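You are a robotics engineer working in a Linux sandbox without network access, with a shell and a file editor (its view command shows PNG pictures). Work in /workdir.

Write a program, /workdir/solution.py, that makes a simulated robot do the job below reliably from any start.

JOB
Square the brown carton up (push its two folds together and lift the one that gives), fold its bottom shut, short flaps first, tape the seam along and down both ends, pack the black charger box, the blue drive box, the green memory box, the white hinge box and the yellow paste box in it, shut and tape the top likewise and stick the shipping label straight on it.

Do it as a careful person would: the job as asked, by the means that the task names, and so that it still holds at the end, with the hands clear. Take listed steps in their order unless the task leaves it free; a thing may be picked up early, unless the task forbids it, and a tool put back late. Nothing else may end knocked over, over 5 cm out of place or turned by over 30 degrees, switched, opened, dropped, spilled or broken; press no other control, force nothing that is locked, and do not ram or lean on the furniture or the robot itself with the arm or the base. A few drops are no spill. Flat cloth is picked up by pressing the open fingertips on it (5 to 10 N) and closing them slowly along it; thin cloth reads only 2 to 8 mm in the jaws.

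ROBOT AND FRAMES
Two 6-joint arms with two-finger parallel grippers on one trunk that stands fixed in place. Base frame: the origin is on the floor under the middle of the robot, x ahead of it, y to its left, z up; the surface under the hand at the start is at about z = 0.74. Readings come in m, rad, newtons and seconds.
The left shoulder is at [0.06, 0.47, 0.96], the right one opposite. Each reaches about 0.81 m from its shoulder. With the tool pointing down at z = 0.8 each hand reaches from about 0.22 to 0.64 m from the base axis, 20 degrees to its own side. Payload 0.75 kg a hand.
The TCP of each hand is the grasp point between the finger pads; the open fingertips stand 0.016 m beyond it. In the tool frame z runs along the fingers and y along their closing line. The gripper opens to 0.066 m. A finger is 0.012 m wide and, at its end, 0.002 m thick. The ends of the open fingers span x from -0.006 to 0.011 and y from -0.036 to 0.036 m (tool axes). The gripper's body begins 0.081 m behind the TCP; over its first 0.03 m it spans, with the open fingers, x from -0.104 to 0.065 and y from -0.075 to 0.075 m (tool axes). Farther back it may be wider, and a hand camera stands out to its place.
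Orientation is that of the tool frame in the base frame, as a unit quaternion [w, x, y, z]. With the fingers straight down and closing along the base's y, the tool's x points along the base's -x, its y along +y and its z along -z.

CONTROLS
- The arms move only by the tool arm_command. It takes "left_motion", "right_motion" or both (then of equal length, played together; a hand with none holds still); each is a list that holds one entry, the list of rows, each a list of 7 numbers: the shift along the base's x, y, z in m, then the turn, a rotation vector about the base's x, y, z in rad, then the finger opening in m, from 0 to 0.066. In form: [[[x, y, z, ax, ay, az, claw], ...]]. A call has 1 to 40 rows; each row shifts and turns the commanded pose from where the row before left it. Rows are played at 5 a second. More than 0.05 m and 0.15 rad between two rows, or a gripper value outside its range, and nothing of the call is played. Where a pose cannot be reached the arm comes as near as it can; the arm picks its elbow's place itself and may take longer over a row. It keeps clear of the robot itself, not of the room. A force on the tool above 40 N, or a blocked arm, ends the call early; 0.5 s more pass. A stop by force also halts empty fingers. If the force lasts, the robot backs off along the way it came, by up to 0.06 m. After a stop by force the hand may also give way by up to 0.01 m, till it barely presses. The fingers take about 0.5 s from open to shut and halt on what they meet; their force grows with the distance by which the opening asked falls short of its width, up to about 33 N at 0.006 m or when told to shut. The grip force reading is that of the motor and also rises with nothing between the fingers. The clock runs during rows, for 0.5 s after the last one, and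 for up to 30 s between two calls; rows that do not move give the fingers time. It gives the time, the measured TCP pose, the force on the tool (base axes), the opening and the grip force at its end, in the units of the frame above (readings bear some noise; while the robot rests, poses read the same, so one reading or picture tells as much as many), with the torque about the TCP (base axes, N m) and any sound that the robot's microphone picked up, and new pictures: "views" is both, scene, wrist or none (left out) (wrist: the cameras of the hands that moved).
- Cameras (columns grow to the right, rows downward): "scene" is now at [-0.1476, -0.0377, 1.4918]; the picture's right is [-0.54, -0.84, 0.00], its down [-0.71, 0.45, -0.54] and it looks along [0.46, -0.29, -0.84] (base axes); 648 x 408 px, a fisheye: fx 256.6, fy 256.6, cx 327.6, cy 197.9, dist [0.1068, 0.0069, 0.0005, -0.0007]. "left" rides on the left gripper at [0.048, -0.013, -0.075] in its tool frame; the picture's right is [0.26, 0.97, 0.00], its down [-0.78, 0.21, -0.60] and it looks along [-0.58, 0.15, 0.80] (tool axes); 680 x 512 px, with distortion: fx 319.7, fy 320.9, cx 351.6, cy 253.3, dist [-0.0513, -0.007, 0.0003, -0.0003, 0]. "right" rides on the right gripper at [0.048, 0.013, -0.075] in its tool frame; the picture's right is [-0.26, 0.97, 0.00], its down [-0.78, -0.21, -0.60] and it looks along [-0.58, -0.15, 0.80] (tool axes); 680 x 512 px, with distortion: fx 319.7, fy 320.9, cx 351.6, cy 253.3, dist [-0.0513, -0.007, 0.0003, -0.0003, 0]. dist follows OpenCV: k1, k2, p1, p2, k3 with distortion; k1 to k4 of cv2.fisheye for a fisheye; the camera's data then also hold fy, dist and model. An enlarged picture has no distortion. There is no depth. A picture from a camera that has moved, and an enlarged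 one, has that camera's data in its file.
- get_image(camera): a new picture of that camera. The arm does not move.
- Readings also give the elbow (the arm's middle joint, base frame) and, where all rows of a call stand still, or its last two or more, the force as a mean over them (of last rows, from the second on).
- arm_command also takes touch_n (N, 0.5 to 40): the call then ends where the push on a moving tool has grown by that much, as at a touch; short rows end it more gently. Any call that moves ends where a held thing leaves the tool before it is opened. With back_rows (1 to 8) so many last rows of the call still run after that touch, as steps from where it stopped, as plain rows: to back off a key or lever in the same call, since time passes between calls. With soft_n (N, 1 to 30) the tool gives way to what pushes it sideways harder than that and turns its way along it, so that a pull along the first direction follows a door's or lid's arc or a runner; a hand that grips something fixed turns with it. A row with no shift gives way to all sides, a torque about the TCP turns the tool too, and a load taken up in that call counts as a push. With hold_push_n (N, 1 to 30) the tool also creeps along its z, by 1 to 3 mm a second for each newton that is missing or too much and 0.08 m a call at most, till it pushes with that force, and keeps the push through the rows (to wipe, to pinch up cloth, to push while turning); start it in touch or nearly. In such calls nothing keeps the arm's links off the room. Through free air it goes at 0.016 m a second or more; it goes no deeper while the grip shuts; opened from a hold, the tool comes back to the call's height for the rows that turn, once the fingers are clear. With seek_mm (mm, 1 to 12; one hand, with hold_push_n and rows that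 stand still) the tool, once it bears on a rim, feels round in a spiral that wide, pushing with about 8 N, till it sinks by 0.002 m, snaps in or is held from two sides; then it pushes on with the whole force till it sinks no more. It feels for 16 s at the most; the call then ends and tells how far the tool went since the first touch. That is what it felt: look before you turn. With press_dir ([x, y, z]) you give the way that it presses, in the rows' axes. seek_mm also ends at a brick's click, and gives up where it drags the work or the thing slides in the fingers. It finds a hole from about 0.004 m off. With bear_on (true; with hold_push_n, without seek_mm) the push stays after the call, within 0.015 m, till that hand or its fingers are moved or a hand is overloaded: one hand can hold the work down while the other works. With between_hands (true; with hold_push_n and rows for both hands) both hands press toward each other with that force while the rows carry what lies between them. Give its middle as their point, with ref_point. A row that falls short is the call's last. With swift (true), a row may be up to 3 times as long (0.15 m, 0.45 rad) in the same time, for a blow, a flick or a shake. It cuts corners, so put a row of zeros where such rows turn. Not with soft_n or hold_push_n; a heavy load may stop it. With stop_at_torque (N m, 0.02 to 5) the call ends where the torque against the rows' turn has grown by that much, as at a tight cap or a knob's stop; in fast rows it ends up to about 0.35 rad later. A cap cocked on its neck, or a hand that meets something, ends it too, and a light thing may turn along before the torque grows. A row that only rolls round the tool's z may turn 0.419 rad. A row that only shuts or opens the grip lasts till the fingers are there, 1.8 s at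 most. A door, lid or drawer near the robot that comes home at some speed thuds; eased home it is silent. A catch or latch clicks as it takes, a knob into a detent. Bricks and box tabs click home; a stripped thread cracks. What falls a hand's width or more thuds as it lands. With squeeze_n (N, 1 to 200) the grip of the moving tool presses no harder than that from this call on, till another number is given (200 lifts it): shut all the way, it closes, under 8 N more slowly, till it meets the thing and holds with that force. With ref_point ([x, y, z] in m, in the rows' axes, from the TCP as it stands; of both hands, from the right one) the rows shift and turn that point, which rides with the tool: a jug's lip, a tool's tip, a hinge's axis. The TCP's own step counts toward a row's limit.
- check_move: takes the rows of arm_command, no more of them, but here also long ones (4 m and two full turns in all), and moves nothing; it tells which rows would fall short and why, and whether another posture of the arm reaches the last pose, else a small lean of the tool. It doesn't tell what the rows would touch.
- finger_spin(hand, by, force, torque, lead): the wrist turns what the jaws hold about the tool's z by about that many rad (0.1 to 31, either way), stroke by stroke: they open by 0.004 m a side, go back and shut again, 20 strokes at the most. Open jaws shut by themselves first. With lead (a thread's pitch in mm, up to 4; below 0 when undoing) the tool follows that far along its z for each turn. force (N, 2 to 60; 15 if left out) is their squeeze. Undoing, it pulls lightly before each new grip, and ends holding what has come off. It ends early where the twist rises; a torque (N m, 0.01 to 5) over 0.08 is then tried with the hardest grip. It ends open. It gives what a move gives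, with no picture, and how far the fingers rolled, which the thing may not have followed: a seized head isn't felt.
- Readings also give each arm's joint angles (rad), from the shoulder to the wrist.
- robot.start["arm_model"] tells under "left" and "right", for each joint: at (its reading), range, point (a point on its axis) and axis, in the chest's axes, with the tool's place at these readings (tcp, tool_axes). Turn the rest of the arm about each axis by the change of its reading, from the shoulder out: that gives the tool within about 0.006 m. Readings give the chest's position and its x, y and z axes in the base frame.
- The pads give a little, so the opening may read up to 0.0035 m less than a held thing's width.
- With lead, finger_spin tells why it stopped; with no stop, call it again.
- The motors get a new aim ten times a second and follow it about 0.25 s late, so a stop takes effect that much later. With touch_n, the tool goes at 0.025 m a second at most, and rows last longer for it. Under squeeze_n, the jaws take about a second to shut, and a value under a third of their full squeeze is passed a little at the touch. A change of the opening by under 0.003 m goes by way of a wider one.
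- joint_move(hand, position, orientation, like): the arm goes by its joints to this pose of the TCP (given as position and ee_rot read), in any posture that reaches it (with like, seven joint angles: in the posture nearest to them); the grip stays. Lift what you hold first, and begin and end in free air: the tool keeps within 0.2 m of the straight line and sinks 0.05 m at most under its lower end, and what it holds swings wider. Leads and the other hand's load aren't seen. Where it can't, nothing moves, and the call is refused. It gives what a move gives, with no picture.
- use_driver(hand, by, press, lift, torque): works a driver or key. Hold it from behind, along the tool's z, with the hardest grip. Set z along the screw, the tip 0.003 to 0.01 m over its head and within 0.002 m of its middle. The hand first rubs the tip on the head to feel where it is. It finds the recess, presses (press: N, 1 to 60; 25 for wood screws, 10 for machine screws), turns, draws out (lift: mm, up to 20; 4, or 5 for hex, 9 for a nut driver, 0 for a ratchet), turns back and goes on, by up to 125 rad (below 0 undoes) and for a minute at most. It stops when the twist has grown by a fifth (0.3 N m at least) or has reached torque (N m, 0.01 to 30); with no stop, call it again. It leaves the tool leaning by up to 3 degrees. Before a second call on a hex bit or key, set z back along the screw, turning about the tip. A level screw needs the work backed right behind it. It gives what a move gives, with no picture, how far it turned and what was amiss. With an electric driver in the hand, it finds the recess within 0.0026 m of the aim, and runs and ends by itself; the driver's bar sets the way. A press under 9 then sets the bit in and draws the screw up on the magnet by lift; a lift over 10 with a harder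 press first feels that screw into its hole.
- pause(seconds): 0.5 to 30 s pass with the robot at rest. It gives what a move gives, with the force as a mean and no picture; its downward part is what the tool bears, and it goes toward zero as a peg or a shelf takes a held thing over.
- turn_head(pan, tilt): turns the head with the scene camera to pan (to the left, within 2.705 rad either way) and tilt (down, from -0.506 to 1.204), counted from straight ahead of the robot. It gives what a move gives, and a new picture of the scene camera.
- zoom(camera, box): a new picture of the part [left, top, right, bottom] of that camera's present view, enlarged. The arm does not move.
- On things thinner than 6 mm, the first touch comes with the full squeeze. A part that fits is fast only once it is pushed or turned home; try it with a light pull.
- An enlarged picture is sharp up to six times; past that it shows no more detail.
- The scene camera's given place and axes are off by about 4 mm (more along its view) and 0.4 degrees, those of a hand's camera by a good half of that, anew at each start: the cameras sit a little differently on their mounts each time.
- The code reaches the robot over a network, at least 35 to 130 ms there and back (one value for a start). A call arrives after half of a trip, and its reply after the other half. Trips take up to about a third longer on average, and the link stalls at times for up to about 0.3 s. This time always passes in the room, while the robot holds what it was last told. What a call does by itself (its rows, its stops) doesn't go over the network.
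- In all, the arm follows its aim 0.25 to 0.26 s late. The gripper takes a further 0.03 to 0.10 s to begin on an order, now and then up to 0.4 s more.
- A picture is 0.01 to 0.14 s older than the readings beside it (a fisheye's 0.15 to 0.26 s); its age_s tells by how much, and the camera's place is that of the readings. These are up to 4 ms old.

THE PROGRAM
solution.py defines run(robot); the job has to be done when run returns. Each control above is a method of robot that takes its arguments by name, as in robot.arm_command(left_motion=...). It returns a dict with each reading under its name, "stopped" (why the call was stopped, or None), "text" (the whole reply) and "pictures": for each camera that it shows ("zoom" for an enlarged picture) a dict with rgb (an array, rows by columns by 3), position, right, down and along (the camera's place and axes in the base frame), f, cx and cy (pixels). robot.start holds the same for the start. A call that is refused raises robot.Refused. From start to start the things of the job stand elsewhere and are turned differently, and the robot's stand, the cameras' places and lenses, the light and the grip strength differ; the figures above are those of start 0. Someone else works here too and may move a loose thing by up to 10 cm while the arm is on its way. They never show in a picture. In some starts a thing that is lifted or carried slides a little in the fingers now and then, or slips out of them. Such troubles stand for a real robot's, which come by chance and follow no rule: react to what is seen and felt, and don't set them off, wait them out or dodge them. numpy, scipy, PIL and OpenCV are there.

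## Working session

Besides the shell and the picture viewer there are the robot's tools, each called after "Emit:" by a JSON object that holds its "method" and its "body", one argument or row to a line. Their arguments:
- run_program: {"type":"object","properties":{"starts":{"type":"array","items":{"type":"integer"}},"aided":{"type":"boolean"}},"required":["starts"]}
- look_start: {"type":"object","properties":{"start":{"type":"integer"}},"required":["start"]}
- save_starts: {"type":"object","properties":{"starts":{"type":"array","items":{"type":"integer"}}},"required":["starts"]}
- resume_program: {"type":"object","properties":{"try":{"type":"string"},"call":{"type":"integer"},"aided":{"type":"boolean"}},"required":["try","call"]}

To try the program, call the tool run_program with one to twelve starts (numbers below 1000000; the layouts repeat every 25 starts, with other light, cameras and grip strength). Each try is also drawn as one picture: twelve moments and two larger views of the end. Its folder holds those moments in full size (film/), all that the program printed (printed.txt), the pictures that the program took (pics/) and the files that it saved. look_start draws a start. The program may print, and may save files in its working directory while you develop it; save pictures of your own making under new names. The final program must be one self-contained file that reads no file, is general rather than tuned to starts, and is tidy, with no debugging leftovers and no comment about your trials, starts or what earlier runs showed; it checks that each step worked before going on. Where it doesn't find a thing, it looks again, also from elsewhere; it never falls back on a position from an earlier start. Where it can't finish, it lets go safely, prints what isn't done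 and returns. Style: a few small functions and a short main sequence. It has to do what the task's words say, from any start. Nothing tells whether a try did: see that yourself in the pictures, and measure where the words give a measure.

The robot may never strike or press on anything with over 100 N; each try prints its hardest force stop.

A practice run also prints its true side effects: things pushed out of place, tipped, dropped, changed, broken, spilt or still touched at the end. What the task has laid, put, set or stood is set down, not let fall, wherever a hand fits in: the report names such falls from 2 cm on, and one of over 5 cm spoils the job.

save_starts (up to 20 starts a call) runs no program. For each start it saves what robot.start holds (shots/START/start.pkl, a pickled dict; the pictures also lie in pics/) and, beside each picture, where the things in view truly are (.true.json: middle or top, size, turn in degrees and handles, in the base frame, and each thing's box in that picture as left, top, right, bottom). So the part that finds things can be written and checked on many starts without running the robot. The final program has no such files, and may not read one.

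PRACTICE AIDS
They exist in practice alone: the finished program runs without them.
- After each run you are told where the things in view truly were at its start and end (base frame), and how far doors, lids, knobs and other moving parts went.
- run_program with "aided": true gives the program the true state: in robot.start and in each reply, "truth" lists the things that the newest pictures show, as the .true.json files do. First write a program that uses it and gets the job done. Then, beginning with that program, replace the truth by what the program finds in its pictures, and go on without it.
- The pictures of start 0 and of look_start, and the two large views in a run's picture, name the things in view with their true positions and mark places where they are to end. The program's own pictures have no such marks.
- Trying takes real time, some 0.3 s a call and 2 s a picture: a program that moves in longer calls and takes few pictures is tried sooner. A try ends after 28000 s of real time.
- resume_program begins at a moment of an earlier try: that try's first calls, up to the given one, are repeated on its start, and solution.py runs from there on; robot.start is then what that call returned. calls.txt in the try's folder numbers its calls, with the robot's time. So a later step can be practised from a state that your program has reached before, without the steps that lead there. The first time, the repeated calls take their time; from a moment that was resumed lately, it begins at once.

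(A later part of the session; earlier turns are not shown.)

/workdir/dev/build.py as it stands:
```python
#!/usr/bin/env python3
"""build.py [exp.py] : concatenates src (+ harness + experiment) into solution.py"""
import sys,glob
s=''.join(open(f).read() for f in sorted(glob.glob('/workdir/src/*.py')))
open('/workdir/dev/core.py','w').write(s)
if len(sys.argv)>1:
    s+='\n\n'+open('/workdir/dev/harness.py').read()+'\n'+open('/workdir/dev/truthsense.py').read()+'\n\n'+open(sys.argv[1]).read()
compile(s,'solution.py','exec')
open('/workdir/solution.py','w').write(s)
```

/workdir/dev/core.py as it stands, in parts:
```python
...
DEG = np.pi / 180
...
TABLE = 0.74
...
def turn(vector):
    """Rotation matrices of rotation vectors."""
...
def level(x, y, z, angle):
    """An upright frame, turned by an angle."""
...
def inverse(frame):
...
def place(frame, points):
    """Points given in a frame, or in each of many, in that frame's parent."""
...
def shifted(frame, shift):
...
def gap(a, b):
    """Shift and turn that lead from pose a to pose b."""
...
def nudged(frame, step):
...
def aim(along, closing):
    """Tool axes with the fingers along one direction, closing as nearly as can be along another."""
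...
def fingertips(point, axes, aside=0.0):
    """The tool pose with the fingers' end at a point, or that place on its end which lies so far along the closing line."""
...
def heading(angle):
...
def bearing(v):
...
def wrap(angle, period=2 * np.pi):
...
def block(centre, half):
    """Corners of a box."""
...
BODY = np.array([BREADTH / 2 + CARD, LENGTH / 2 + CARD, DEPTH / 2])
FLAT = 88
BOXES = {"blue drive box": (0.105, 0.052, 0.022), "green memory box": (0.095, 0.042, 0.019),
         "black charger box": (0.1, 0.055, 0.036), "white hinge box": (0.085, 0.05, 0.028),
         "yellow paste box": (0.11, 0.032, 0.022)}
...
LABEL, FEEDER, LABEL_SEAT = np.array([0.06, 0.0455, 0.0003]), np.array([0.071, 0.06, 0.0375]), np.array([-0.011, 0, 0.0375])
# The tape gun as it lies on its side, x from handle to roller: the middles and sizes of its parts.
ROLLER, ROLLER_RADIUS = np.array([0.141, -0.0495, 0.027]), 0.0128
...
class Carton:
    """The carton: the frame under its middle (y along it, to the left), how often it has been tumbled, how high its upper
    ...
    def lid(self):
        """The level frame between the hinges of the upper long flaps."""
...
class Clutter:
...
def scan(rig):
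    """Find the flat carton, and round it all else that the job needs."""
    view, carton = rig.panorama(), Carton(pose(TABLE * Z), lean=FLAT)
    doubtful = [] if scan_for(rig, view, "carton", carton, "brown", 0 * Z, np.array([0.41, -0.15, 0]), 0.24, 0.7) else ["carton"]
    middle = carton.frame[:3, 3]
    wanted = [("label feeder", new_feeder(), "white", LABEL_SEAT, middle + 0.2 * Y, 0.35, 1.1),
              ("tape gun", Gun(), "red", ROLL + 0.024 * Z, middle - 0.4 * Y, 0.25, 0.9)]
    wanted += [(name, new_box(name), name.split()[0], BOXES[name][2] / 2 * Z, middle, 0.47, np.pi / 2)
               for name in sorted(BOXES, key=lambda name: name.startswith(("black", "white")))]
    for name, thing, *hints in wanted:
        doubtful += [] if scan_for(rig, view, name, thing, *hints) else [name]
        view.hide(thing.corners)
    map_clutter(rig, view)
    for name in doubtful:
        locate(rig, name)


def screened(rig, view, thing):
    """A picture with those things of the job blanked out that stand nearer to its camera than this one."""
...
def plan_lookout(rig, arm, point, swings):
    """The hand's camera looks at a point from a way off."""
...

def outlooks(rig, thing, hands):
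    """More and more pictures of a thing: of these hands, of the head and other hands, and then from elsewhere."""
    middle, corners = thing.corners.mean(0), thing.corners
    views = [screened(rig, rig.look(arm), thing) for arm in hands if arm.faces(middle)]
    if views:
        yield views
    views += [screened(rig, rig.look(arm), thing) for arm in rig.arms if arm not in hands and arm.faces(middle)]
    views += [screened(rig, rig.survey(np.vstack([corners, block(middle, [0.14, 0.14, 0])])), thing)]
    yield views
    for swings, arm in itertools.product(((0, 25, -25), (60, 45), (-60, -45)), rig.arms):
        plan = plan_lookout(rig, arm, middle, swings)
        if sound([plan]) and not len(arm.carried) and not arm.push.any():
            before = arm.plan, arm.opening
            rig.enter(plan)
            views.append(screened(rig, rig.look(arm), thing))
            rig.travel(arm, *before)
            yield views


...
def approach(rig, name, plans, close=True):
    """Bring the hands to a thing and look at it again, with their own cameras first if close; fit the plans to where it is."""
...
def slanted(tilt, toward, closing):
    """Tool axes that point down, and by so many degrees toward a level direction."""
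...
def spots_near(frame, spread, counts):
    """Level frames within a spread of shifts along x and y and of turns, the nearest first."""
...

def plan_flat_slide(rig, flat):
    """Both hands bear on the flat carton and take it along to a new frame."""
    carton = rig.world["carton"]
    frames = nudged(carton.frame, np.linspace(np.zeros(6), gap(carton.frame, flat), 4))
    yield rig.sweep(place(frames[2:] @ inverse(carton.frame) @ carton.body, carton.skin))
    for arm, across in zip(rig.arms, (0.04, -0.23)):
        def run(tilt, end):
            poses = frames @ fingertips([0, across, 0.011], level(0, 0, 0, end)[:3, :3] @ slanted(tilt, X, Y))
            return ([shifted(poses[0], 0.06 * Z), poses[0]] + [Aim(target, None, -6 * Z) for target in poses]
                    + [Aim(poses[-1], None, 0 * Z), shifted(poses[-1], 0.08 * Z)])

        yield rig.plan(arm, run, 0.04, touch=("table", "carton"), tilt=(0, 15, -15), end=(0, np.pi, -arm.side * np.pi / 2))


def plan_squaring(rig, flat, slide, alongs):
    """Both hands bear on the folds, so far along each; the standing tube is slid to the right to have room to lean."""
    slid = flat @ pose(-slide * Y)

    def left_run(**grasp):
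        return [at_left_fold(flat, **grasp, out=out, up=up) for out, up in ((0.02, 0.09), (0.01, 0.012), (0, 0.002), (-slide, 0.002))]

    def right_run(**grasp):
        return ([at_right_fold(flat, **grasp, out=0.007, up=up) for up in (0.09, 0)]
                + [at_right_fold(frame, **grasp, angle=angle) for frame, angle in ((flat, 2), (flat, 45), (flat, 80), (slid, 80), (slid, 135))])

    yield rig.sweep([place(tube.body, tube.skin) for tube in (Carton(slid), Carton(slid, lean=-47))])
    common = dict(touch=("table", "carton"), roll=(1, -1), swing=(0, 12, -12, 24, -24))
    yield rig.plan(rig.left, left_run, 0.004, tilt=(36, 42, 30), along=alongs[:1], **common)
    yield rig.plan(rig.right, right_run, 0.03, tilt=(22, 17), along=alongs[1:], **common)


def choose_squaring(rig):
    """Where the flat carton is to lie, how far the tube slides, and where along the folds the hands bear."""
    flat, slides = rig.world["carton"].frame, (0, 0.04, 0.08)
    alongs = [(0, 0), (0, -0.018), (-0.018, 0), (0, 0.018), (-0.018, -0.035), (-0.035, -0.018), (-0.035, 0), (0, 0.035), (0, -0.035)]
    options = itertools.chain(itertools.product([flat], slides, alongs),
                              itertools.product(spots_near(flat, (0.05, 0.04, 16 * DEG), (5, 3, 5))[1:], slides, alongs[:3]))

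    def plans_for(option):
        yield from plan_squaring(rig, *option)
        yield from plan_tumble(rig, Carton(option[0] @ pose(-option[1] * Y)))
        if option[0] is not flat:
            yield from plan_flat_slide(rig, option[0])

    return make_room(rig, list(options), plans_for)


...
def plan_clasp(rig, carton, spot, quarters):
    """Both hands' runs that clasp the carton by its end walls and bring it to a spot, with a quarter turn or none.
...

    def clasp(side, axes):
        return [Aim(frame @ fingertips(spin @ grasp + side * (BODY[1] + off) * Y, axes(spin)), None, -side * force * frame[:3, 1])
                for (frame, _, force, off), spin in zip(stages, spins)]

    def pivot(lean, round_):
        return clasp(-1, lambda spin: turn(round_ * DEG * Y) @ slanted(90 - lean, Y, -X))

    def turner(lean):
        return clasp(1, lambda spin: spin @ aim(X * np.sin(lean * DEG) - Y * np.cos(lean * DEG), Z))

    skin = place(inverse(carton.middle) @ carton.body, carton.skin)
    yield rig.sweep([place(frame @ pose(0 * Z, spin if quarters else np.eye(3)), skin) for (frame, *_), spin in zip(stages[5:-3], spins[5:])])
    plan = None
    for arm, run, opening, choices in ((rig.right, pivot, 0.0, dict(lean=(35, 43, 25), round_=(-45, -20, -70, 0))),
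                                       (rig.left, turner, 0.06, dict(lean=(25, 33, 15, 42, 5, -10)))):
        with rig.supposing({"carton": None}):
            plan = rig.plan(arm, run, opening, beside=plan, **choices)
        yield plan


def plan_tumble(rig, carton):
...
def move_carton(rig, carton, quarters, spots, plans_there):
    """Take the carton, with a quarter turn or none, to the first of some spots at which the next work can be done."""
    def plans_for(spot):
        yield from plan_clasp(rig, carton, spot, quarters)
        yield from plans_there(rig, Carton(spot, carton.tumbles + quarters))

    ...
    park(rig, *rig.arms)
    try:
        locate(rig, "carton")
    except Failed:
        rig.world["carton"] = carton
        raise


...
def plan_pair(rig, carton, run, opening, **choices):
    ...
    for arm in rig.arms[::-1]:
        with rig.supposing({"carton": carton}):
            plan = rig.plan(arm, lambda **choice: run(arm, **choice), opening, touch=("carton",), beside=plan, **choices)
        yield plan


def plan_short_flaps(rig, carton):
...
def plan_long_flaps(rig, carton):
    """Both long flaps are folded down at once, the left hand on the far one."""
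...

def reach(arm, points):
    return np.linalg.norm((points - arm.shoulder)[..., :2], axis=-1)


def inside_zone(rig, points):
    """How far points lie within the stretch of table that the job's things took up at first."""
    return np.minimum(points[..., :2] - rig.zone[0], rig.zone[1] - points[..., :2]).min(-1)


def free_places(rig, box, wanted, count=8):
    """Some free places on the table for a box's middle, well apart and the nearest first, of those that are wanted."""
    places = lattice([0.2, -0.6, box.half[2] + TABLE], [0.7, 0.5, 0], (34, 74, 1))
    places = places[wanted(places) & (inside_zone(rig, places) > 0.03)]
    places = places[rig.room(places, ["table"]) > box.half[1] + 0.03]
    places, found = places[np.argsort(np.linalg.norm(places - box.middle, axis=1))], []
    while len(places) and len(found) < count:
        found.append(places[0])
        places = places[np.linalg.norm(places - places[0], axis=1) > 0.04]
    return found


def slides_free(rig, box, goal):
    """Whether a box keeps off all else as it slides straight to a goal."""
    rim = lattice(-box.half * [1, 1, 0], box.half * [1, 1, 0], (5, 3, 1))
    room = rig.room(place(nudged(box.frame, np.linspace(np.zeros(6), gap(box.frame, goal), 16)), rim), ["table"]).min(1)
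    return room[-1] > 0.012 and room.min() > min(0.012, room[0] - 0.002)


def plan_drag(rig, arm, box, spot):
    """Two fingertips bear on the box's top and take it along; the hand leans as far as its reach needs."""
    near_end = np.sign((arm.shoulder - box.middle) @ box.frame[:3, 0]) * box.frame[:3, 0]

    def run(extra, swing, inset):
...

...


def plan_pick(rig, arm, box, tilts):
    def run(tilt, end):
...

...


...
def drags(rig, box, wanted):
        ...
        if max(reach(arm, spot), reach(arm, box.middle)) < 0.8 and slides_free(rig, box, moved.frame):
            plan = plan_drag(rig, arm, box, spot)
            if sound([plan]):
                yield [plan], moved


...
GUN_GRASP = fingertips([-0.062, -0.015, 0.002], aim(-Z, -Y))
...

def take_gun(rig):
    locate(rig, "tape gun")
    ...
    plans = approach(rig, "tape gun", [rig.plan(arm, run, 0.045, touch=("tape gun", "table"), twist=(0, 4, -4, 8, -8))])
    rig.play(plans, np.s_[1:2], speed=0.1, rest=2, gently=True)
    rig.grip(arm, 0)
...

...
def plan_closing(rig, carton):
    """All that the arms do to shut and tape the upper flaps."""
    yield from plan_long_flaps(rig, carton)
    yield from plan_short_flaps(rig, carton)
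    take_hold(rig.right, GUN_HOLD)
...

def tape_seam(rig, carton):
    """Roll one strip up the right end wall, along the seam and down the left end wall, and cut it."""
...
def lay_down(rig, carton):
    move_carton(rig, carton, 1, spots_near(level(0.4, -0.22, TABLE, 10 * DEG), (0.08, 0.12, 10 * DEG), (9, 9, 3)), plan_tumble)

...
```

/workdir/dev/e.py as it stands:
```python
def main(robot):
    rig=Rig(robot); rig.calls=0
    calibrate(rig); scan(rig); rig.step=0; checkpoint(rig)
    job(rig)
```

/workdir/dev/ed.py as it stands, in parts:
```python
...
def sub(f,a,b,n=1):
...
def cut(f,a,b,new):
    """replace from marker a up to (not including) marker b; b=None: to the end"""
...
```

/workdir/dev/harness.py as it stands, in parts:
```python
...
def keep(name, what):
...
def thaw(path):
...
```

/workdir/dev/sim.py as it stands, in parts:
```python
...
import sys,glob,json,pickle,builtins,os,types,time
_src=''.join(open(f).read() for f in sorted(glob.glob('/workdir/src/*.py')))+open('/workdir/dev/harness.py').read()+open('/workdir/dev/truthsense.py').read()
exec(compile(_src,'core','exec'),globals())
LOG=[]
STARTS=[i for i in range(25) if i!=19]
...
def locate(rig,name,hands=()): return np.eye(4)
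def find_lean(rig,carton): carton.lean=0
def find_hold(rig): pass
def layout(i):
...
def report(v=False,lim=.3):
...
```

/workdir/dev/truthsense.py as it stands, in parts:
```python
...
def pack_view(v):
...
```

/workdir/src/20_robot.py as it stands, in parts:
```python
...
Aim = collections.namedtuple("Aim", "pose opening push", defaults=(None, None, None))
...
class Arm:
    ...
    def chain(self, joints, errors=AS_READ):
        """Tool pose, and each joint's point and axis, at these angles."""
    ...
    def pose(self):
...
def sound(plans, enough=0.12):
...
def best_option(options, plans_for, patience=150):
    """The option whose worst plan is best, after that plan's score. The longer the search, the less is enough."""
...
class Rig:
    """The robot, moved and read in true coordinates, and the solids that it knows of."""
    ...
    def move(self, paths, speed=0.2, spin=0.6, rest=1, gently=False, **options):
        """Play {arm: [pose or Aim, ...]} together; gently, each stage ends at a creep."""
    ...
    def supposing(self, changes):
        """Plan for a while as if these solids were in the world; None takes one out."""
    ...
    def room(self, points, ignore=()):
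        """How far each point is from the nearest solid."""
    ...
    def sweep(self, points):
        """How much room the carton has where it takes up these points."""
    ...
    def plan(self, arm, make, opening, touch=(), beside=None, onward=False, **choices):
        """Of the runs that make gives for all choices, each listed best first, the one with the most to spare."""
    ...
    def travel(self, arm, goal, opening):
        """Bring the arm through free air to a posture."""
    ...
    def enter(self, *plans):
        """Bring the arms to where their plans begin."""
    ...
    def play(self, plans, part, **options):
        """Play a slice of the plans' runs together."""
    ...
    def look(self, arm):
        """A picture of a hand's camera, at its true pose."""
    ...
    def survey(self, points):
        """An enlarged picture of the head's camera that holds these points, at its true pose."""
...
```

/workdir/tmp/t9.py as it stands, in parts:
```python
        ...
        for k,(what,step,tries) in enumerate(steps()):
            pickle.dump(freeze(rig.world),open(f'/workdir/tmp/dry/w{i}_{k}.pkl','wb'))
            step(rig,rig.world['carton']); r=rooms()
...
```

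```bash
cd /workdir && sed -i 's/^P=pose.*//; s/^print(new.*//' tmp/h2.py && timeout 300 python3 tmp/h2.py 2>&1 | tail -20; cat tmp/o2 | cut -c1-250
```

```text
start19/120_see11_held.pkl 0.10 0.35 [ 4.  9. -0.] [-5.3  0.7  2. ]
start19/126_see12_held.pkl 0.08 0.34 [-2. -8.  4.] [-2.4 -0.9 -2.9]
start19/137_see14_held.pkl 0.05 0.27 [ 2.  7. -1.] [-2.5  0.6  1.5]
start19/144_see15_held.pkl 0.14 0.49 [ 3.  1. -4.] [-0.6  1.   0.2]
_start3/109_see11_held.pkl 0.12 0.37 [ 3.  5. -1.] [-1.4  0.8  1.4]
_start3/115_see12_held.pkl 0.08 0.31 [-1. -3.  2.] [-3.  -0.1 -1.2]
_start3/126_see14_held.pkl 0.05 0.26 [2. 6. 1.] [-0.4  0.1  1.6]
_start3/133_see15_held.pkl 0.15 0.49 [1. 5. 4.] [ 0.7 -1.5  0.9]
_start12/057_see2_carton.pkl 0 False 0.2s
_start19/056_see2_carton.pkl 0 False 0.2s
9_start2/056_see2_carton.pkl 88 False 4.5s
9_start2/088_see6_carton.pkl 88 [  -6. -179.    0.] 4.8s
9_start3/056_see2_carton.pkl 0 [-1. -1.  0.] 0.3s
0 0:0.26 1:0.36 5:bla dL 0.27 6:0.28 7:dL sR 8:dR sR 9:dL sR 10:dR sR 11:dR sR 12:0.61 61s robot 836s
1 0:blu cR bla dL 0.38 1:0.48 5:bla cL 0.12 6:0.29 7:sR 8:dR sR 9:cL sR 10:sR 11:dR sR 12:0.61 185s robot 854s
3 0:0.41 1:0.48 5:blu cL bla cL 0.37 6:0.28 7:dL sR 8:dR sR 9:dL sR 10:sR 11:sR 12:0.61 73s robot 844s
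4 0:0.30 1:0.34 5:0.37 6:0.35 7:sR 8:dR sR 9:sR 10:dR sR 11:dR sR 12:0.61 84s robot 793s
5 0:blu cL yel dR 0.15 1:0.38 5:0.29 6:0.28 7:dL sR 8:dL sR 9:dL sR 10:sR 11:dR sR 12:0.61 135s robot 858s
6 0:0.48 1:0.48 5:0.37 6:0.27 7:dL sR 8:dL cL sR 9:dL sR 10:dR sR 11:dR sR 12:0.37 61s robot 845s
7 0:0.38 1:bla dL 0.63 5:0.05 6:0.35 7:dL sR 8:dL sR 9:dL sR 10:dR sR 11:dR sR 12:0.44 133s robot 847s
8 0:0.11 1:0.19 5: 0.00 FAIL the arms have no room to work 125s robot 252s
9 0:0.41 1:0.48 5:blu! bla dL blu! 0.26 6:0.27 7:dL sR 8:dR sR 9:dL sR 10:dR sR 11:sR 12:0.61 63s robot 818s
10 0:bla dL 0.13 1:0.47 5:bla dL 0.27 6:0.27 7:dL sR 8:dR sR 9:dL sR 10:dR sR 11:dR sR 12:0.61 100s robot 849s
11 0:0.25 1:0.48 5:0.12 6:0.29 7:dL sR 8:dL sR 9:dL sR 10:dR sR 11:sR 12:0.05 153s robot 814s
12 0:0.65 1:0.34 4: T(the right arm cannot get at its work) T(the right arm cannot get at its work) T(the right arm cannot get at its work) FAIL the right arm cannot get at its work 11s robot 125s
13 0:bla cL 0.62 1:0.62 5:0.29 6:0.28 7:dL sR 8:dL sR 9:dL sR 10:sR 11:sR 12:0.58 75s robot 821s
14 0:0.28 1:0.44 4: T(the right arm cannot get at its work) T(the right arm cannot get at its work) T(the right arm cannot get at its work) FAIL the right arm cannot get at its work 16s robot 130s
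15 0:0.33 1:0.65 5:bla dL 0.27 6:0.29 7:dL sR 8:dR sR 9:sR 10:dR sR 11:sR 12:0.61 69s robot 814s
16 0:0.40 1:0.48 5:blu! bla cR blu! 0.12 6:0.20 7:sR 8:dR sR 9:sR 10:sR 11:sR 12:0.61 73s robot 784s
17 0:bla dL 0.37 1:0.65 5:0.24 6:0.35 7:dL sR 8:dL sR 9:dL sR 10:dR sR 11:dR sR 12:0.61 75s robot 831s
```

```bash
cd /workdir && cat > tmp/g1.py <<'EOF'
import sys; sys.path.insert(0,'/workdir/dev')
import sim
from sim import *
for i in STARTS:
    rig=layout(i)
    f=f'/workdir/tmp/dry/w{i}_4.pkl'
    if not os.path.exists(f): continue
    rig.world=thaw(f)
    arm, grasp = rig.right, rig.world["tape gun"].frame @ GUN_GRASP
    run = lambda twist: [shifted(grasp, up * Z) @ level(0, 0, 0, twist * DEG) for up in (0.1, 0, 0.22)]
    p=rig.plan(arm, run, 0.045, touch=("tape gun", "table"), twist=(0, 4, -4, 8, -8))
    g=rig.world['tape gun'].frame; c=rig.world['carton'].frame
    print(i,np.round(g[:2,3],3),round(bearing(g[:3,0])/DEG),np.round(c[:2,3],3),round(bearing(c[:3,0])/DEG),report(True))
EOF
python3 tmp/g1.py
```

```text
0 [ 0.511 -0.595] 17 [ 0.4  -0.22] 33 ['<lambda> r 0.91 [0] ']
1 [ 0.404 -0.72 ] 11 [ 0.4  -0.22] 33 ['<lambda> r 0.58 [8] body/wall@20%']
2 [ 0.404 -0.516] 10 [ 0.4  -0.22] 33 ['<lambda> r 0.90 [0] ']
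3 [ 0.404 -0.618] 10 [ 0.4  -0.22] 33 ['<lambda> r 0.91 [0] ']
4 [ 0.543 -0.642] 9 [ 0.42 -0.22] 33 ['<lambda> r 0.90 [0] ']
5 [ 0.446 -0.47 ] 8 [ 0.42 -0.22] 33 ['<lambda> r 0.76 [-8] ']
6 [ 0.465 -0.45 ] 6 [ 0.4  -0.22] 33 ['<lambda> r 0.49 [-8] q6@0%']
7 [ 0.502 -0.469] 11 [ 0.4  -0.22] 45 ['<lambda> r 0.79 [-4] ']
8 [ 0.424 -0.612] -7 [ 0.36 -0.22] 33 ['<lambda> r 0.90 [0] ']
9 [ 0.454 -0.618] 10 [ 0.4  -0.22] 33 ['<lambda> r 0.40 [8] body/wall@20%']
10 [ 0.533 -0.554] 13 [ 0.4  -0.22] 33 ['<lambda> r 0.90 [0] ']
11 [ 0.419 -0.465] 16 [ 0.4  -0.22] 33 ['<lambda> r 0.90 [0] ']
12 [ 0.483 -0.409] -3 [ 0.4  -0.22] 33 ['<lambda> r -0.56 [-4] body/carto@0%']
13 [ 0.436 -0.482] 7 [ 0.38 -0.22] 33 ['<lambda> r 0.76 [-8] ']
14 [ 0.442 -0.394] 9 [ 0.38 -0.22] 33 ['<lambda> r -0.88 [-8] body/carto@30%']
15 [ 0.428 -0.633] 14 [ 0.4  -0.22] 33 ['<lambda> r 0.91 [0] ']
16 [ 0.366 -0.633] 15 [ 0.4  -0.22] 33 ['<lambda> r 0.92 [0] ']
17 [ 0.424 -0.472] 3 [ 0.4  -0.22] 33 ['<lambda> r 0.55 [-8] q6@70%']
18 [ 0.406 -0.519] 10 [ 0.4  -0.22] 33 ['<lambda> r 0.90 [0] ']
20 [ 0.496 -0.474] 10 [ 0.4  -0.22] 33 ['<lambda> r 0.77 [-4] ']
21 [ 0.501 -0.502] 14 [ 0.42 -0.22] 33 ['<lambda> r 0.90 [0] ']
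22 [ 0.528 -0.462] 7 [ 0.4  -0.22] 45 ['<lambda> r 0.62 [-8] ']
23 [ 0.432 -0.537] 0 [ 0.4  -0.22] 33 ['<lambda> r 0.76 [-4] ']
```

```bash
cd /workdir && cat > tmp/p2.py <<'EOF'
import sys; sys.path.insert(0,'dev')
from ed import *
cut('70','def take_gun(rig):','    rig.play(plans, np.s_[1:2], speed=0.1, rest=2, gently','''def plan_gun_grasp(rig):
    grasp = rig.world["tape gun"].frame @ GUN_GRASP
    run = lambda twist: [shifted(grasp, up * Z) @ level(0, 0, 0, twist * DEG) for up in (0.1, 0, 0.22)]
    return rig.plan(rig.right, run, 0.045, touch=("tape gun", "table"), twist=(0, 4, -4, 8, -8))


def take_gun(rig):
    locate(rig, "tape gun")
    arm, plans = rig.right, approach(rig, "tape gun", [plan_gun_grasp(rig)])
''')
sub('70','''    yield from plan_long_flaps(rig, carton)
''','''    with rig.supposing({"carton": carton}):
        grasp = plan_gun_grasp(rig)
    yield grasp
    yield from plan_long_flaps(rig, carton)
''')
EOF
python3 tmp/p2.py && cat > tmp/g2.py <<'EOF'
import sys; sys.path.insert(0,'/workdir/dev')
import sim
from sim import *
k=int(sys.argv[1])
for i in map(int,sys.argv[2:]):
    rig=layout(i); rig.world=thaw(f'/workdir/tmp/dry/w{i}_{k}.pkl'); c=rig.world['carton']
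    spots=spots_near(level(0.4, -0.22, TABLE, 10 * DEG), (0.08, 0.12, 10 * DEG), (9, 9, 3))
    def plans_for(spot):
        yield from plan_clasp(rig, c, spot, 1)
        yield from plan_tumble(rig, Carton(spot, 2))
    with rig.supposing(dict.fromkeys(BOXES)):
        sc,sp=best_option([s for s in spots if inside_zone(rig, place(s, block(0, BODY))).min() > -0.02],plans_for,300)
        LOG.clear()
        if sp is None: sp=spots[0]
        list(plans_for(sp))
    f=rig.world['label feeder'].frame
    print(i,'from',np.round(c.frame[:2,3],2),round(bearing(c.frame[:3,0])/DEG),'to',np.round(sp[:2,3],2),round(bearing(sp[:3,0])/DEG),'feeder',np.round(f[:2,3],2),'%.2f'%sc,report(True),flush=True)
EOF
(python3 tmp/g2.py 5 8 7 1 16 > tmp/o0 &  python3 tmp/g2.py 5 22 11 23 0 > tmp/o1; wait; cat tmp/o0 tmp/o1)
```

```text
8 from [ 0.36 -0.22] 33 to [ 0.4  -0.22] 10 feeder [ 0.44 -0.01] 0.00 ['sweep - 0.57 [] label', 'clasp r 0.89 [35, -45] ', 'clasp l -0.53 [15] body/label@81%', 'sweep - 0.49 [] label', 'clasp r 0.86 [43, -45] ', 'clasp l -0.74 [42] end/label@90%']
7 from [ 0.4  -0.22] 45 to [ 0.4  -0.22] 10 feeder [0.57 0.25] 0.05 ['sweep - 1.70 [] ', 'clasp r 0.80 [43, -45] ', 'clasp l 0.05 [5] link/trunk@11%', 'sweep - 2.66 [] ', 'clasp r 0.55 [43, -20] body/tape @79%', 'clasp l 0.55 [15] body/table@83%']
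1 from [ 0.4  -0.22] 33 to [ 0.42 -0.28] 20 feeder [ 0.52 -0.  ] 0.14 ['sweep - 1.92 [] ', 'clasp r 0.89 [35, -45] ', 'clasp l 0.14 [-10] q2@81%', 'sweep - 2.52 [] ', 'clasp r 0.86 [43, -45] ', 'clasp l 0.39 [15] body/label@83%']
16 from [ 0.4  -0.22] 33 to [ 0.42 -0.25] 20 feeder [0.54 0.06] 0.31 ['sweep - 1.92 [] ', 'clasp r 0.89 [35, -45] ', 'clasp l 0.31 [-10] q2@81%', 'sweep - 2.80 [] ', 'clasp r 0.86 [43, -45] ', 'clasp l 0.55 [15] body/table@83%']
22 from [ 0.4  -0.22] 45 to [ 0.4  -0.22] 10 feeder [0.57 0.2 ] 0.05 ['sweep - 1.70 [] ', 'clasp r 0.81 [43, -45] ', 'clasp l 0.05 [5] link/trunk@11%', 'sweep - 2.66 [] ', 'clasp r 0.78 [43, 0] ', 'clasp l 0.55 [15] body/table@83%']
11 from [ 0.4  -0.22] 33 to [ 0.4  -0.19] 10 feeder [0.53 0.2 ] 0.29 ['sweep - 1.81 [] ', 'clasp r 0.86 [43, -45] ', 'clasp l 0.37 [-10] body/table@81%', 'sweep - 2.66 [] ', 'clasp r 0.29 [43, 0] body/tape @88%', 'clasp l 0.65 [25] ']
23 from [ 0.4  -0.22] 33 to [ 0.4  -0.28] 10 feeder [0.45 0.08] 0.12 ['sweep - 1.81 [] ', 'clasp r 0.86 [43, -45] ', 'clasp l 0.12 [5] link/trunk@7%', 'sweep - 2.66 [] ', 'clasp r 0.29 [43, 0] body/tape @79%', 'clasp l 0.12 [33] sing@50%']
0 from [ 0.4  -0.22] 33 to [ 0.4  -0.22] 10 feeder [0.55 0.06] 0.35 ['sweep - 1.81 [] ', 'clasp r 0.89 [35, -45] ', 'clasp l 0.37 [-10] body/table@81%', 'sweep - 2.66 [] ', 'clasp r 0.86 [43, -45] ', 'clasp l 0.35 [25] body/label@83%']
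```

```bash
cd /workdir && cat > tmp/p3.py <<'EOF'
import sys; sys.path.insert(0,'dev')
from ed import *
cut('60','    def clasp(side, axes):','    skin = place(inverse(carton.middle)','''    def clasp(side, axes):
        return [Aim(frame @ fingertips(spin @ grasp + side * (BODY[1] + off) * Y, axes(spin, share)), None, -side * force * frame[:3, 1])
                for (frame, share, force, off), spin in zip(stages, spins)]

    def pivot(lean, round_):
        return clasp(-1, lambda spin, share: turn(round_ * DEG * Y) @ slanted(90 - lean, Y, -X))

    def turner(first, last):
        return clasp(1, lambda spin, share: spin @ aim(heading((first + (last - first) * share - 90) * DEG), Z))

''')
sub('60','dict(lean=(25, 33, 15, 42, 5, -10))','dict(first=(25, 12, 38, 0, -15), last=(30, 42, 18, 5))')
EOF
python3 tmp/p3.py && (python3 tmp/g2.py 5 8 7 1 16 > tmp/o0 &  python3 tmp/g2.py 5 22 11 23 0 > tmp/o1; wait; cat tmp/o0 tmp/o1)
cat > tmp/g3.py <<'EOF'
import sys; sys.path.insert(0,'/workdir/dev')
import sim
from sim import *
for i in map(int,sys.argv[1:]):
    rig=layout(i); c=rig.world['carton']; f=inverse(c.frame)@rig.world['label feeder'].frame; g=inverse(c.frame)@rig.world['tape gun'].frame
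    print(i,np.round(c.frame[:2,3],2),round(bearing(c.frame[:3,0])/DEG),'feeder',np.round(f[:2,3],3),round(bearing(f[:3,0])/DEG),'gun',np.round(g[:2,3],3),round(bearing(g[:3,0])/DEG))
    with rig.supposing(dict.fromkeys(BOXES)):
        for s,al in ((0,(0,0)),(.04,(0,0)),(.08,(-.035,-.018))):
            list(plan_squaring(rig,c.frame,s,al)); list(plan_tumble(rig,Carton(c.frame@pose(-s*Y)))); print('  ',s,al,report(True))
EOF
python3 tmp/g3.py 24 5 8 10
```

```text
8 from [ 0.36 -0.22] 33 to [ 0.36 -0.19] 20 feeder [ 0.44 -0.01] 0.21 ['sweep - 0.29 [] label', 'clasp r 0.89 [35, -45] ', 'clasp l 0.41 [-15, 18] body/trunk@11%', 'sweep - -0.88 [] label', 'clasp r 0.86 [43, -45] ', 'clasp l 0.21 [-15, 18] body/trunk@3%']
7 from [ 0.4  -0.22] 45 to [ 0.4  -0.22] 0 feeder [0.57 0.25] 0.13 ['sweep - 1.74 [] ', 'clasp r 0.80 [43, -45] ', 'clasp l 0.13 [-15, 30] link/trunk@7%', 'sweep - 2.30 [] ', 'clasp r 0.83 [43, -20] ', 'clasp l 0.86 [12, 30] ']
1 from [ 0.4  -0.22] 33 to [ 0.38 -0.22] 10 feeder [ 0.52 -0.  ] 0.36 ['sweep - 1.49 [] ', 'clasp r 0.89 [35, -45] ', 'clasp l 0.41 [-15, 18] body/trunk@7%', 'sweep - 0.85 [] ', 'clasp r 0.86 [43, -45] ', 'clasp l 0.36 [12, 30] body/label@83%']
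16 from [ 0.4  -0.22] 33 to [ 0.4  -0.22] 10 feeder [0.54 0.06] 0.41 ['sweep - 1.81 [] ', 'clasp r 0.89 [35, -45] ', 'clasp l 0.41 [-15, 18] body/trunk@7%', 'sweep - 2.66 [] ', 'clasp r 0.86 [43, -45] ', 'clasp l 0.50 [12, 30] body/label@83%']
22 from [ 0.4  -0.22] 45 to [ 0.4  -0.22] 0 feeder [0.57 0.2 ] 0.13 ['sweep - 1.74 [] ', 'clasp r 0.81 [43, -45] ', 'clasp l 0.13 [-15, 30] link/trunk@7%', 'sweep - 2.62 [] ', 'clasp r 0.78 [43, 0] ', 'clasp l 0.86 [12, 30] ']
11 from [ 0.4  -0.22] 33 to [ 0.4  -0.19] 10 feeder [0.53 0.2 ] 0.29 ['sweep - 1.81 [] ', 'clasp r 0.86 [43, -45] ', 'clasp l 0.45 [-15, 30] body/trunk@7%', 'sweep - 2.66 [] ', 'clasp r 0.29 [43, 0] body/tape @88%', 'clasp l 0.80 [0, 30] ']
23 from [ 0.4  -0.22] 33 to [ 0.36 -0.25] 10 feeder [0.45 0.08] 0.31 ['sweep - 0.83 [] ', 'clasp r 0.89 [35, -45] ', 'clasp l 0.41 [-15, 18] body/trunk@7%', 'sweep - 2.17 [] ', 'clasp r 0.31 [43, -45] body/tape @88%', 'clasp l 0.38 [0, 30] body/label@90%']
0 from [ 0.4  -0.22] 33 to [ 0.4  -0.22] 10 feeder [0.55 0.06] 0.38 ['sweep - 1.81 [] ', 'clasp r 0.89 [35, -45] ', 'clasp l 0.41 [-15, 18] body/trunk@7%', 'sweep - 2.66 [] ', 'clasp r 0.86 [43, -45] ', 'clasp l 0.38 [12, 30] body/label@83%']
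24 [ 0.39 -0.15] -28 feeder [-0.066  0.216] 23 gun [ 0.209 -0.411] 37
   0 (0, 0) ['sweep - -0.63 [] label', 'squaring l -1.17 [30, 0, 1, 12] body/label@60%', 'squaring r 0.43 [17, 0, -1, 12] body/trunk@22%', 'sweep - 0.64 [] ', 'clasp r 0.88 [35, -20] ', 'clasp l -1.46 [25, 18] body/label@11%']
   0.04 (0, 0) ['sweep - -0.05 [] label', 'squaring l -1.17 [30, 0, 1, 24] body/label@67%', 'squaring r 0.43 [17, 0, -1, 12] body/trunk@21%', 'sweep - 1.87 [] ', 'clasp r 0.81 [35, 0] ', 'clasp l -1.46 [25, 5] body/label@7%']
   0.08 (-0.035, -0.018) ['sweep - 0.04 [] trunk', 'squaring l -1.17 [30, -0.035, 1, 12] body/label@57%', 'squaring r 0.40 [17, -0.018, -1, 24] body/trunk@20%', 'sweep - 1.55 [] ', 'clasp r 0.80 [35, 0] ', 'clasp l -1.44 [25, 5] reach@82%']
5 [ 0.34 -0.13] 24 feeder [0.354 0.194] 3 gun [-0.044 -0.355] -16
   0 (0, 0) ['sweep - -1.15 [] trunk', 'squaring l 0.80 [36, 0, 1, -24] ', 'squaring r -0.81 [17, 0, 1, 0] end/tape @17%', 'sweep - 1.19 [] ', 'clasp r 0.90 [35, -45] ', 'clasp l -0.54 [-15, 30] body/trunk@11%']
   0.04 (0, 0) ['sweep - -0.86 [] trunk', 'squaring l 0.80 [36, 0, 1, -24] ', 'squaring r -0.81 [17, 0, 1, 0] end/tape @16%', 'sweep - 1.73 [] ', 'clasp r 0.90 [35, -45] ', 'clasp l -0.50 [-15, 18] body/trunk@7%']
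   0.08 (-0.035, -0.018) ['sweep - -0.31 [] trunk', 'squaring l 0.60 [36, -0.035, 1, -24] body/trunk@29%', 'squaring r -0.81 [17, -0.018, 1, 0] end/tape @16%', 'sweep - 2.16 [] ', 'clasp r 0.90 [35, -45] ', 'clasp l 0.11 [-15, 18] body/trunk@7%']
8 [ 0.35 -0.26] 11 feeder [0.139 0.224] -5 gun [ 0.007 -0.361] -18
   0 (0, 0) ['sweep - -0.43 [] label', 'squaring l 0.43 [30, 0, 1, 0] body/label@60%', 'squaring r -0.16 [17, 0, 1, -24] end/tape @17%', 'sweep - 1.58 [] ', 'clasp r 0.90 [35, -45] ', 'clasp l 0.25 [-15, 30] jump@64%']
   0.04 (0, 0) ['sweep - 0.11 [] trunk', 'squaring l 0.21 [42, 0, 1, 24] body/label@83%', 'squaring r -0.16 [17, 0, 1, -24] end/tape @16%', 'sweep - 2.16 [] ', 'clasp r 0.89 [35, -45] ', 'clasp l 0.43 [0, 18] body/trunk@4%']
   0.08 (-0.035, -0.018) ['sweep - 0.36 [] trunk', 'squaring l -0.42 [42, -0.035, 1, 12] q2@86%', 'squaring r 0.15 [17, -0.018, 1, 0] end/tape @20%', 'sweep - 2.18 [] ', 'clasp r 0.89 [35, -45] ', 'clasp l 0.31 [0, 18] q2@11%']
10 [ 0.41 -0.18] 19 feeder [0.226 0.151] -14 gun [-0.004 -0.394] -6
   0 (0, 0) ['sweep - 0.13 [] label', 'squaring l 0.88 [36, 0, 1, -12] ', 'squaring r 0.15 [17, 0, 1, 0] end/tape @22%', 'sweep - 1.14 [] ', 'clasp r 0.90 [35, -45] ', 'clasp l 0.74 [0, 18] ']
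   0.04 (0, 0) ['sweep - 0.11 [] label', 'squaring l 0.74 [36, 0, 1, -12] ', 'squaring r 0.15 [17, 0, 1, 0] end/tape @21%', 'sweep - 1.49 [] ', 'clasp r 0.90 [35, -45] ', 'clasp l 0.78 [12, 18] ']
   0.08 (-0.035, -0.018) ['sweep - 0.09 [] label', 'squaring l 0.43 [36, -0.035, 1, 0] q2@86%', 'squaring r 0.17 [17, -0.018, 1, 24] end/tape @16%', 'sweep - 2.58 [] ', 'clasp r 0.89 [35, -45] ', 'clasp l 0.76 [12, 5] ']
```

```bash
cd /workdir && python3 - <<'EOF'
import cv2,numpy as np
ims=[cv2.resize(cv2.imread(f'shots/{i}/pics/000_scene.png')[40:340,100:548],None,fx=1.25,fy=1.25) for i in (24,8)]
cv2.imwrite('tmp/a.png',np.hstack(ims))
EOF
```

```text
(no output)
```

View /workdir/tmp/a.png

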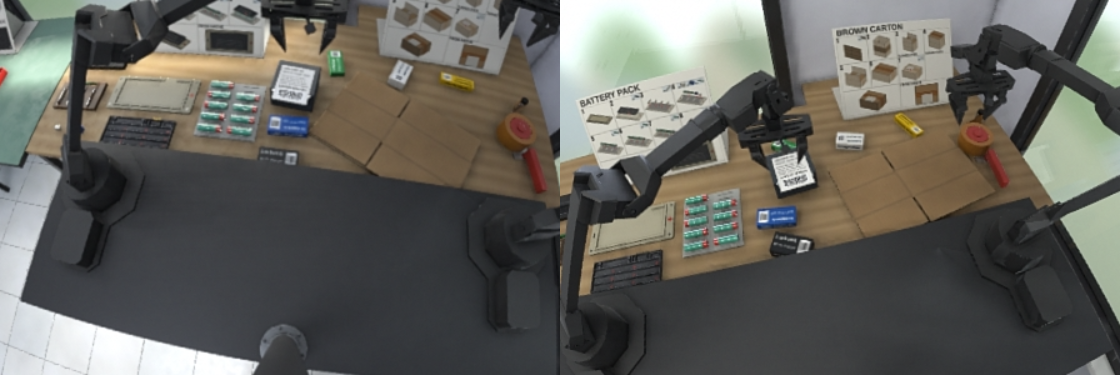

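```bash
cd /workdir && cat > tmp/p4.py <<'EOF'
import sys; sys.path.insert(0,'dev')
from ed import *
sub('60','''    options = itertools.chain(itertools.product([flat], slides, alongs),
                              itertools.product(spots_near(flat, (0.05, 0.04, 16 * DEG), (5, 3, 5))[1:], slides, alongs[:3]))
''','''    hands = [[0, 0.18, 0.08], [0, 0.23, 0.04], [0, -0.31, 0.03], [0, -0.39, 0.08]]
    roomier = [spot for spot in spots_near(flat, (0.06, 0.08, 30 * DEG), (5, 5, 7))[1:]
               if rig.room(place(spot, hands), ("table", "carton", *BOXES)).min() > 0.015]
    options = itertools.chain(itertools.product([flat], slides, alongs), itertools.product(roomier, slides, alongs[:2]))
''')
sub('90','''move_carton(rig, carton, 1, spots_near(level(0.4, -0.22, TABLE, 10 * DEG), (0.08, 0.12, 10 * DEG), (9, 9, 3)), plan_tumble)''','''move_carton(rig, carton, 1, spots_near(level(0.4, -0.22, TABLE, 10 * DEG), (0.08, 0.12, 20 * DEG), (9, 9, 5)), plan_tumble)''')
EOF
python3 tmp/p4.py && cat > tmp/g4.py <<'EOF'
import sys; sys.path.insert(0,'/workdir/dev')
import sim
from sim import *
sim.WHY=False
def grip(self,arm,opening,**k):
    self.move({arm:[Aim(opening=opening)]}); arm.width=opening+.006 if opening else .02
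Rig.grip=grip
for i in map(int,sys.argv[1:]):
    rig=layout(i); c=rig.world['carton']; t=time.time()
    try: f,s,al=choose_squaring(rig)
    except Failed as e: print(i,e); continue
    g=gap(c.frame,f); print(i,np.round(g[:2],3),round(g[5]/DEG),s,al,[a[1:] for a in LOG if a[0] in('room','aside')],'%.0fs'%(time.time()-t),flush=True)
EOF
(python3 tmp/g4.py 24 10 > tmp/o0 &  python3 tmp/g4.py 5 8 > tmp/o1; wait; cat tmp/o0 tmp/o1)
```

```text
24 the arms have no room to work
10 [0. 0.] 0 0 (0, 0) [('black charger box', array([0.336, 0.138, 0.758])), (np.float64(0.1281834866296373),)] 61s
5 [0.06 0.04] 0 0 (0, 0) [('blue drive box', array([0.321, 0.229, 0.751])), ('white hinge box', array([ 0.67 , -0.404,  0.754])), ('yellow paste box', array([ 0.7  , -0.525,  0.751])), (np.float64(0.3032687669667355),)] 29s
8 [0. 0.] 0 0.04 (0, -0.018) [(np.float64(0.10827885644009161),)] 17s
```

```bash
cd /workdir && cat > tmp/g5.py <<'EOF'
import sys; sys.path.insert(0,'/workdir/dev')
import sim
from sim import *
for i in map(int,sys.argv[1:]):
    rig=layout(i); c=rig.world['carton']; flat=c.frame
    hands = [[0, 0.18, 0.08], [0, 0.23, 0.04], [0, -0.31, 0.03], [0, -0.39, 0.08]]
    with rig.supposing(dict.fromkeys(BOXES)):
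        roomier = [spot for spot in spots_near(flat, (0.06, 0.08, 30 * DEG), (5, 5, 7))[1:] if rig.room(place(spot, hands), ("table", "carton", *BOXES)).min() > 0.015]
        print(i,len(roomier))
        for f in roomier[:40:4]:
            list(plan_flat_slide(rig,f)); list(plan_squaring(rig,f,0,(0,0))); list(plan_tumble(rig,Carton(f))); g=gap(flat,f); print('  ',np.round(g[:2],2),round(g[5]/DEG),report())
EOF
python3 tmp/g5.py 24 8
```

```text
24 26
   [ 0.03 -0.04] 0 ['sweep - -0.86  trunk', 'flat_slide l -5.50  reach@90%', 'sweep - -0.52  label', 'squaring l -1.46  body/label@60%', 'clasp l -3.51  reach@82%']
   [0.06 0.04] 0 ['sweep - -0.19  trunk', 'flat_slide l -2.42  reach@0%', 'sweep - -1.21  label', 'squaring l -0.76  end/label@60%', 'sweep - -0.87  label', 'clasp l -2.59  reach@71%']
   [0.06 0.04] -10 ['sweep - -0.90  trunk', 'flat_slide l -2.57  reach@90%', 'sweep - -1.21  label', 'squaring l -0.98  q2@60%', 'sweep - -1.01  label', 'clasp l -6.26  reach@96%']
   [ 0.03 -0.08] 10 ['sweep - -0.15  tape ', 'flat_slide l -7.66  reach@90%', 'squaring l -0.84  body/label@40%', 'clasp l -1.46  reach@82%']
   [ 0.06 -0.08] -10 ['sweep - -0.90  trunk', 'flat_slide l -8.56  reach@90%', 'sweep - -0.05  label', 'squaring l -5.35  reach@60%', 'clasp l -9.89  reach@71%']
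   [-0.06  0.  ] 30 ['sweep - -0.06  trunk', 'flat_slide l -2.42  reach@0%', 'sweep - -0.63  label', 'clasp l 0.29  body/trunk@7%']
   [-0.03 -0.08] 30 ['flat_slide l -4.89  reach@90%', 'squaring r -0.11  end/tape @17%']
8 77
   [-0.03  0.  ] 0 ['sweep - -0.56  trunk', 'flat_slide l -5.47  reach@0%', 'sweep - -0.91  trunk']
   [-0.03  0.04] 0 ['sweep - -0.56  trunk', 'flat_slide l -5.47  reach@0%', 'sweep - -1.21  label', 'sweep - 0.15  label']
   [-0.06  0.  ] 0 ['sweep - -1.56  trunk', 'flat_slide l -5.47  reach@0%', 'sweep - -1.79  trunk', 'sweep - 0.13  trunk', 'clasp l -0.54  body/trunk@7%']
   [-0.06  0.  ] -10 ['sweep - -0.94  trunk', 'flat_slide l -5.47  reach@0%', 'sweep - -0.97  trunk']
   [-0.06  0.04] 0 ['sweep - -1.56  trunk', 'flat_slide l -5.47  reach@0%', 'sweep - -1.79  trunk', 'sweep - 0.13  trunk', 'clasp l -0.54  body/trunk@11%']
   [0.   0.08] 0 ['sweep - -0.15  label', 'flat_slide l -5.47  reach@0%', 'sweep - -1.21  label', 'sweep - -1.07  label', 'clasp l 0.25  body/trunk@7%']
   [0.   0.04] 20 ['sweep - -0.27  trunk', 'flat_slide l -5.47  reach@0%', 'sweep - -1.24  trunk', 'clasp l -0.54  body/trunk@7%']
   [0.03 0.04] 20 ['sweep - -0.15  label', 'flat_slide l -5.47  reach@0%', 'sweep - -1.21  label', 'sweep - -0.29  label', 'clasp l -0.54  body/trunk@7%']
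   [0.   0.08] 10 ['sweep - -0.18  label', 'flat_slide l -5.47  reach@0%', 'sweep - -0.97  label', 'sweep - -0.52  label', 'clasp l -0.25  body/trunk@7%']
   [-0.03  0.08] -10 ['sweep - -0.12  label', 'flat_slide l -5.47  reach@0%', 'sweep - -1.21  label', 'sweep - -0.65  label']
```

```bash
cd /workdir && cat > tmp/p5.py <<'EOF'
import sys; sys.path.insert(0,'dev')
from ed import *
cut('60','def plan_flat_slide(','def plan_squaring(','''def reach(arm, points):
    return np.linalg.norm((points - arm.shoulder)[..., :2], axis=-1)


def plan_drag(rig, arm, frames, points, opening):
    """Two fingertips bear on one of some points of a thing and take it through frames; the hand leans as far as its reach needs."""
    def run(extra, swing, point):
        way, turns = place(frames, point), bearing(frames[:, :3, 0])
        towards = [heading(bearing(way.mean(0) - arm.shoulder) + swing * DEG + angle - turns.mean()) for angle in turns]
        poses = [fingertips(at, slanted(np.interp(reach(arm, at), [0.55, 0.66, 0.77], [0, 28, 58]) + extra, toward, np.cross(Z, toward)))
                 for at, toward in zip(way, towards)]
        return ([shifted(poses[0], 0.05 * Z), poses[0]] + [Aim(target, None, -5 * Z) for target in poses]
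                + [Aim(poses[-1], None, 0 * Z), shifted(poses[-1], 0.05 * Z)])

    return rig.plan(arm, run, opening, touch=("table", "carton") * (rig.world["carton"].lean == FLAT), extra=(5, -2, 15, 28),
                    swing=(0, 18, -18, 36, -36, 60, -60, 90, -90), point=points)


def between(begin, end, count):
    return nudged(begin, np.linspace(np.zeros(6), gap(begin, end), count))


def plan_flat_slide(rig, flat):
    """Both hands bear on the flat carton and take it along to a new frame."""
    carton = rig.world["carton"]
    frames = between(carton.frame, flat, 5)
    yield rig.sweep(place(frames[3:] @ inverse(carton.frame) @ carton.body, carton.skin))
    for arm, across in zip(rig.arms, (0.06, -0.23)):
        yield plan_drag(rig, arm, frames, [[along, across, 0.011] for along in (0, -0.02)], 0.03)


''')
sub('60','''    roomier = [spot for spot in spots_near(flat, (0.06, 0.08, 30 * DEG), (5, 5, 7))[1:]
               if rig.room(place(spot, hands), ("table", "carton", *BOXES)).min() > 0.015]''','''    roomier = [spot for spot in spots_near(flat, (0.06, 0.08, 48 * DEG), (5, 7, 9))[1:]
               if abs(bearing(spot[:3, 0])) < 25 * DEG and rig.room(place(spot, hands), ("table", "carton", *BOXES)).min() > 0.02]''')
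cut('65','def reach(arm','def inside_zone','')
sub('65','place(nudged(box.frame, np.linspace(np.zeros(6), gap(box.frame, goal), 16)), rim)','place(between(box.frame, goal, 16), rim)')
cut('65','def plan_drag(','def plan_pick','')
sub('65','''            plan = plan_drag(rig, arm, box, spot)
''','''            near_end = np.sign((arm.shoulder - box.middle) @ box.frame[:3, 0]) * X
            points = [inset * near_end + box.half[2] * Z for inset in (0, 0.01, 0.025)]
            plan = plan_drag(rig, arm, between(box.frame, moved.frame, 2), points, 2 * box.half[1] - 0.016)
''')
EOF
python3 tmp/p5.py && (python3 tmp/g4.py 24 10 > tmp/o0 &  python3 tmp/g4.py 5 8 > tmp/o1; wait; cat tmp/o0 tmp/o1)
```

```text
24 [-0.03  -0.053] 48 0.08 (0, 0) [('white hinge box', array([ 0.594, -0.238,  0.754])), ('yellow paste box', array([ 0.624, -0.51 ,  0.751])), (0.1067233898553702,)] 46s
10 [-0.03  -0.027] 0 0.04 (0, 0) [('black charger box', array([0.336, 0.123, 0.758])), (np.float64(0.3657828030051028),)] 25s
5 [0.06  0.053] 0 0 (0, 0) [('blue drive box', array([0.306, 0.244, 0.751])), ('white hinge box', array([ 0.67 , -0.404,  0.754])), ('yellow paste box', array([ 0.7  , -0.525,  0.751])), (np.float64(0.26041991623363914),)] 25s
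8 [0. 0.] 0 0.04 (0, -0.018) [(np.float64(0.10827885644009161),)] 9s
```

```bash
cd /workdir && cat > tmp/p6.py <<'EOF'
import sys; sys.path.insert(0,'dev')
from ed import *
sub('50','''def outlooks(''','''def glance(rig, plan):
    """A picture from where a plan begins; the arm then goes back."""
    before = plan.arm.plan, plan.arm.opening
    rig.enter(plan)
    view = rig.look(plan.arm)
    rig.travel(plan.arm, *before)
    return view


def outlooks(''')
sub('50','''            before = arm.plan, arm.opening
            rig.enter(plan)
            views.append(screened(rig, rig.look(arm), thing))
            rig.travel(arm, *before)
''','''            views.append(screened(rig, glance(rig, plan), thing))
''')
sub('70','''def tape_seam(rig, carton):''','''def tape_shows(rig, carton):
    views = [rig.survey(carton.corners)]
    for arm in rig.arms:
        wall = place(carton.lid, [0, arm.side * BODY[1], -0.01])
        square = wrap(bearing(-arm.side * carton.lid[:3, 1]) - bearing(wall - arm.shoulder)) / DEG
        plan = plan_lookout(rig, arm, wall, square + np.array([0, -20, 20, -40, 40]))
        if sound([plan]):
            views.append(glance(rig, plan))
    keep("tape", dict(carton=carton, views=[pack_view(v) for v in views]))


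def tape_seam(rig, carton):''')
sub('70','''    locate(rig, "tape gun")
''' if False else '''    locate(rig, "carton")
    locate(rig, "tape gun")
''','''    locate(rig, "carton")
    locate(rig, "tape gun")
    tape_shows(rig, carton)
''')
EOF
python3 tmp/p6.py && timeout 200 python3 tmp/t9.py 12 && python3 dev/build.py dev/e.py
```

```text
Traceback (most recent call last):
  File "/workdir/tmp/t9.py", line 19, in <module>
    step(rig,rig.world['carton']); r=rooms()
    ~~~~^^^^^^^^^^^^^^^^^^^^^^^^^
  File "core", line 1929, in tape_seam
  File "core", line 1897, in tape_shows
  File "core", line 629, in survey
AttributeError: 'Rig' object has no attribute 'overview'
```

```bash
cd /workdir && sed -i 's/^def find_hold(rig): pass/def find_hold(rig): pass\ndef tape_shows(rig,carton): return True/' dev/sim.py && timeout 300 python3 tmp/t9.py 12 && python3 dev/build.py dev/e.py
```

```text
12 0:0.63 1:0.26 4:ROWenter ROWenter ROWenter ROWput_gun_back ROWput_gun_back ROWput_gun_back ROWput_gun_back ROWput_gun_back ROWput_gun_back ROWput_gun_back ROWput_gun_back ROWput_gun_back ROWput_gun_back ROWput_gun_back ROWput_gun_back ROWput_gun_back ROWput_gun_back ROWput_gun_back ROWput_gun_back ROWput_gun_back 5:0.33 6:0.35 7:cL sR 8:dR sR 9:dL sR 10:dL sR 11:sR 12:0.28 15:ROWenter ROWenter ROWenter ROWput_gun_back ROWput_gun_back ROWput_gun_back ROWput_gun_back ROWput_gun_back ROWput_gun_back ROWput_gun_back ROWput_gun_back ROWput_gun_back ROWput_gun_back ROWput_gun_back ROWput_gun_back ROWput_gun_back ROWput_gun_back ROWput_gun_back ROWput_gun_back ROWput_gun_back 91s robot 829s
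```

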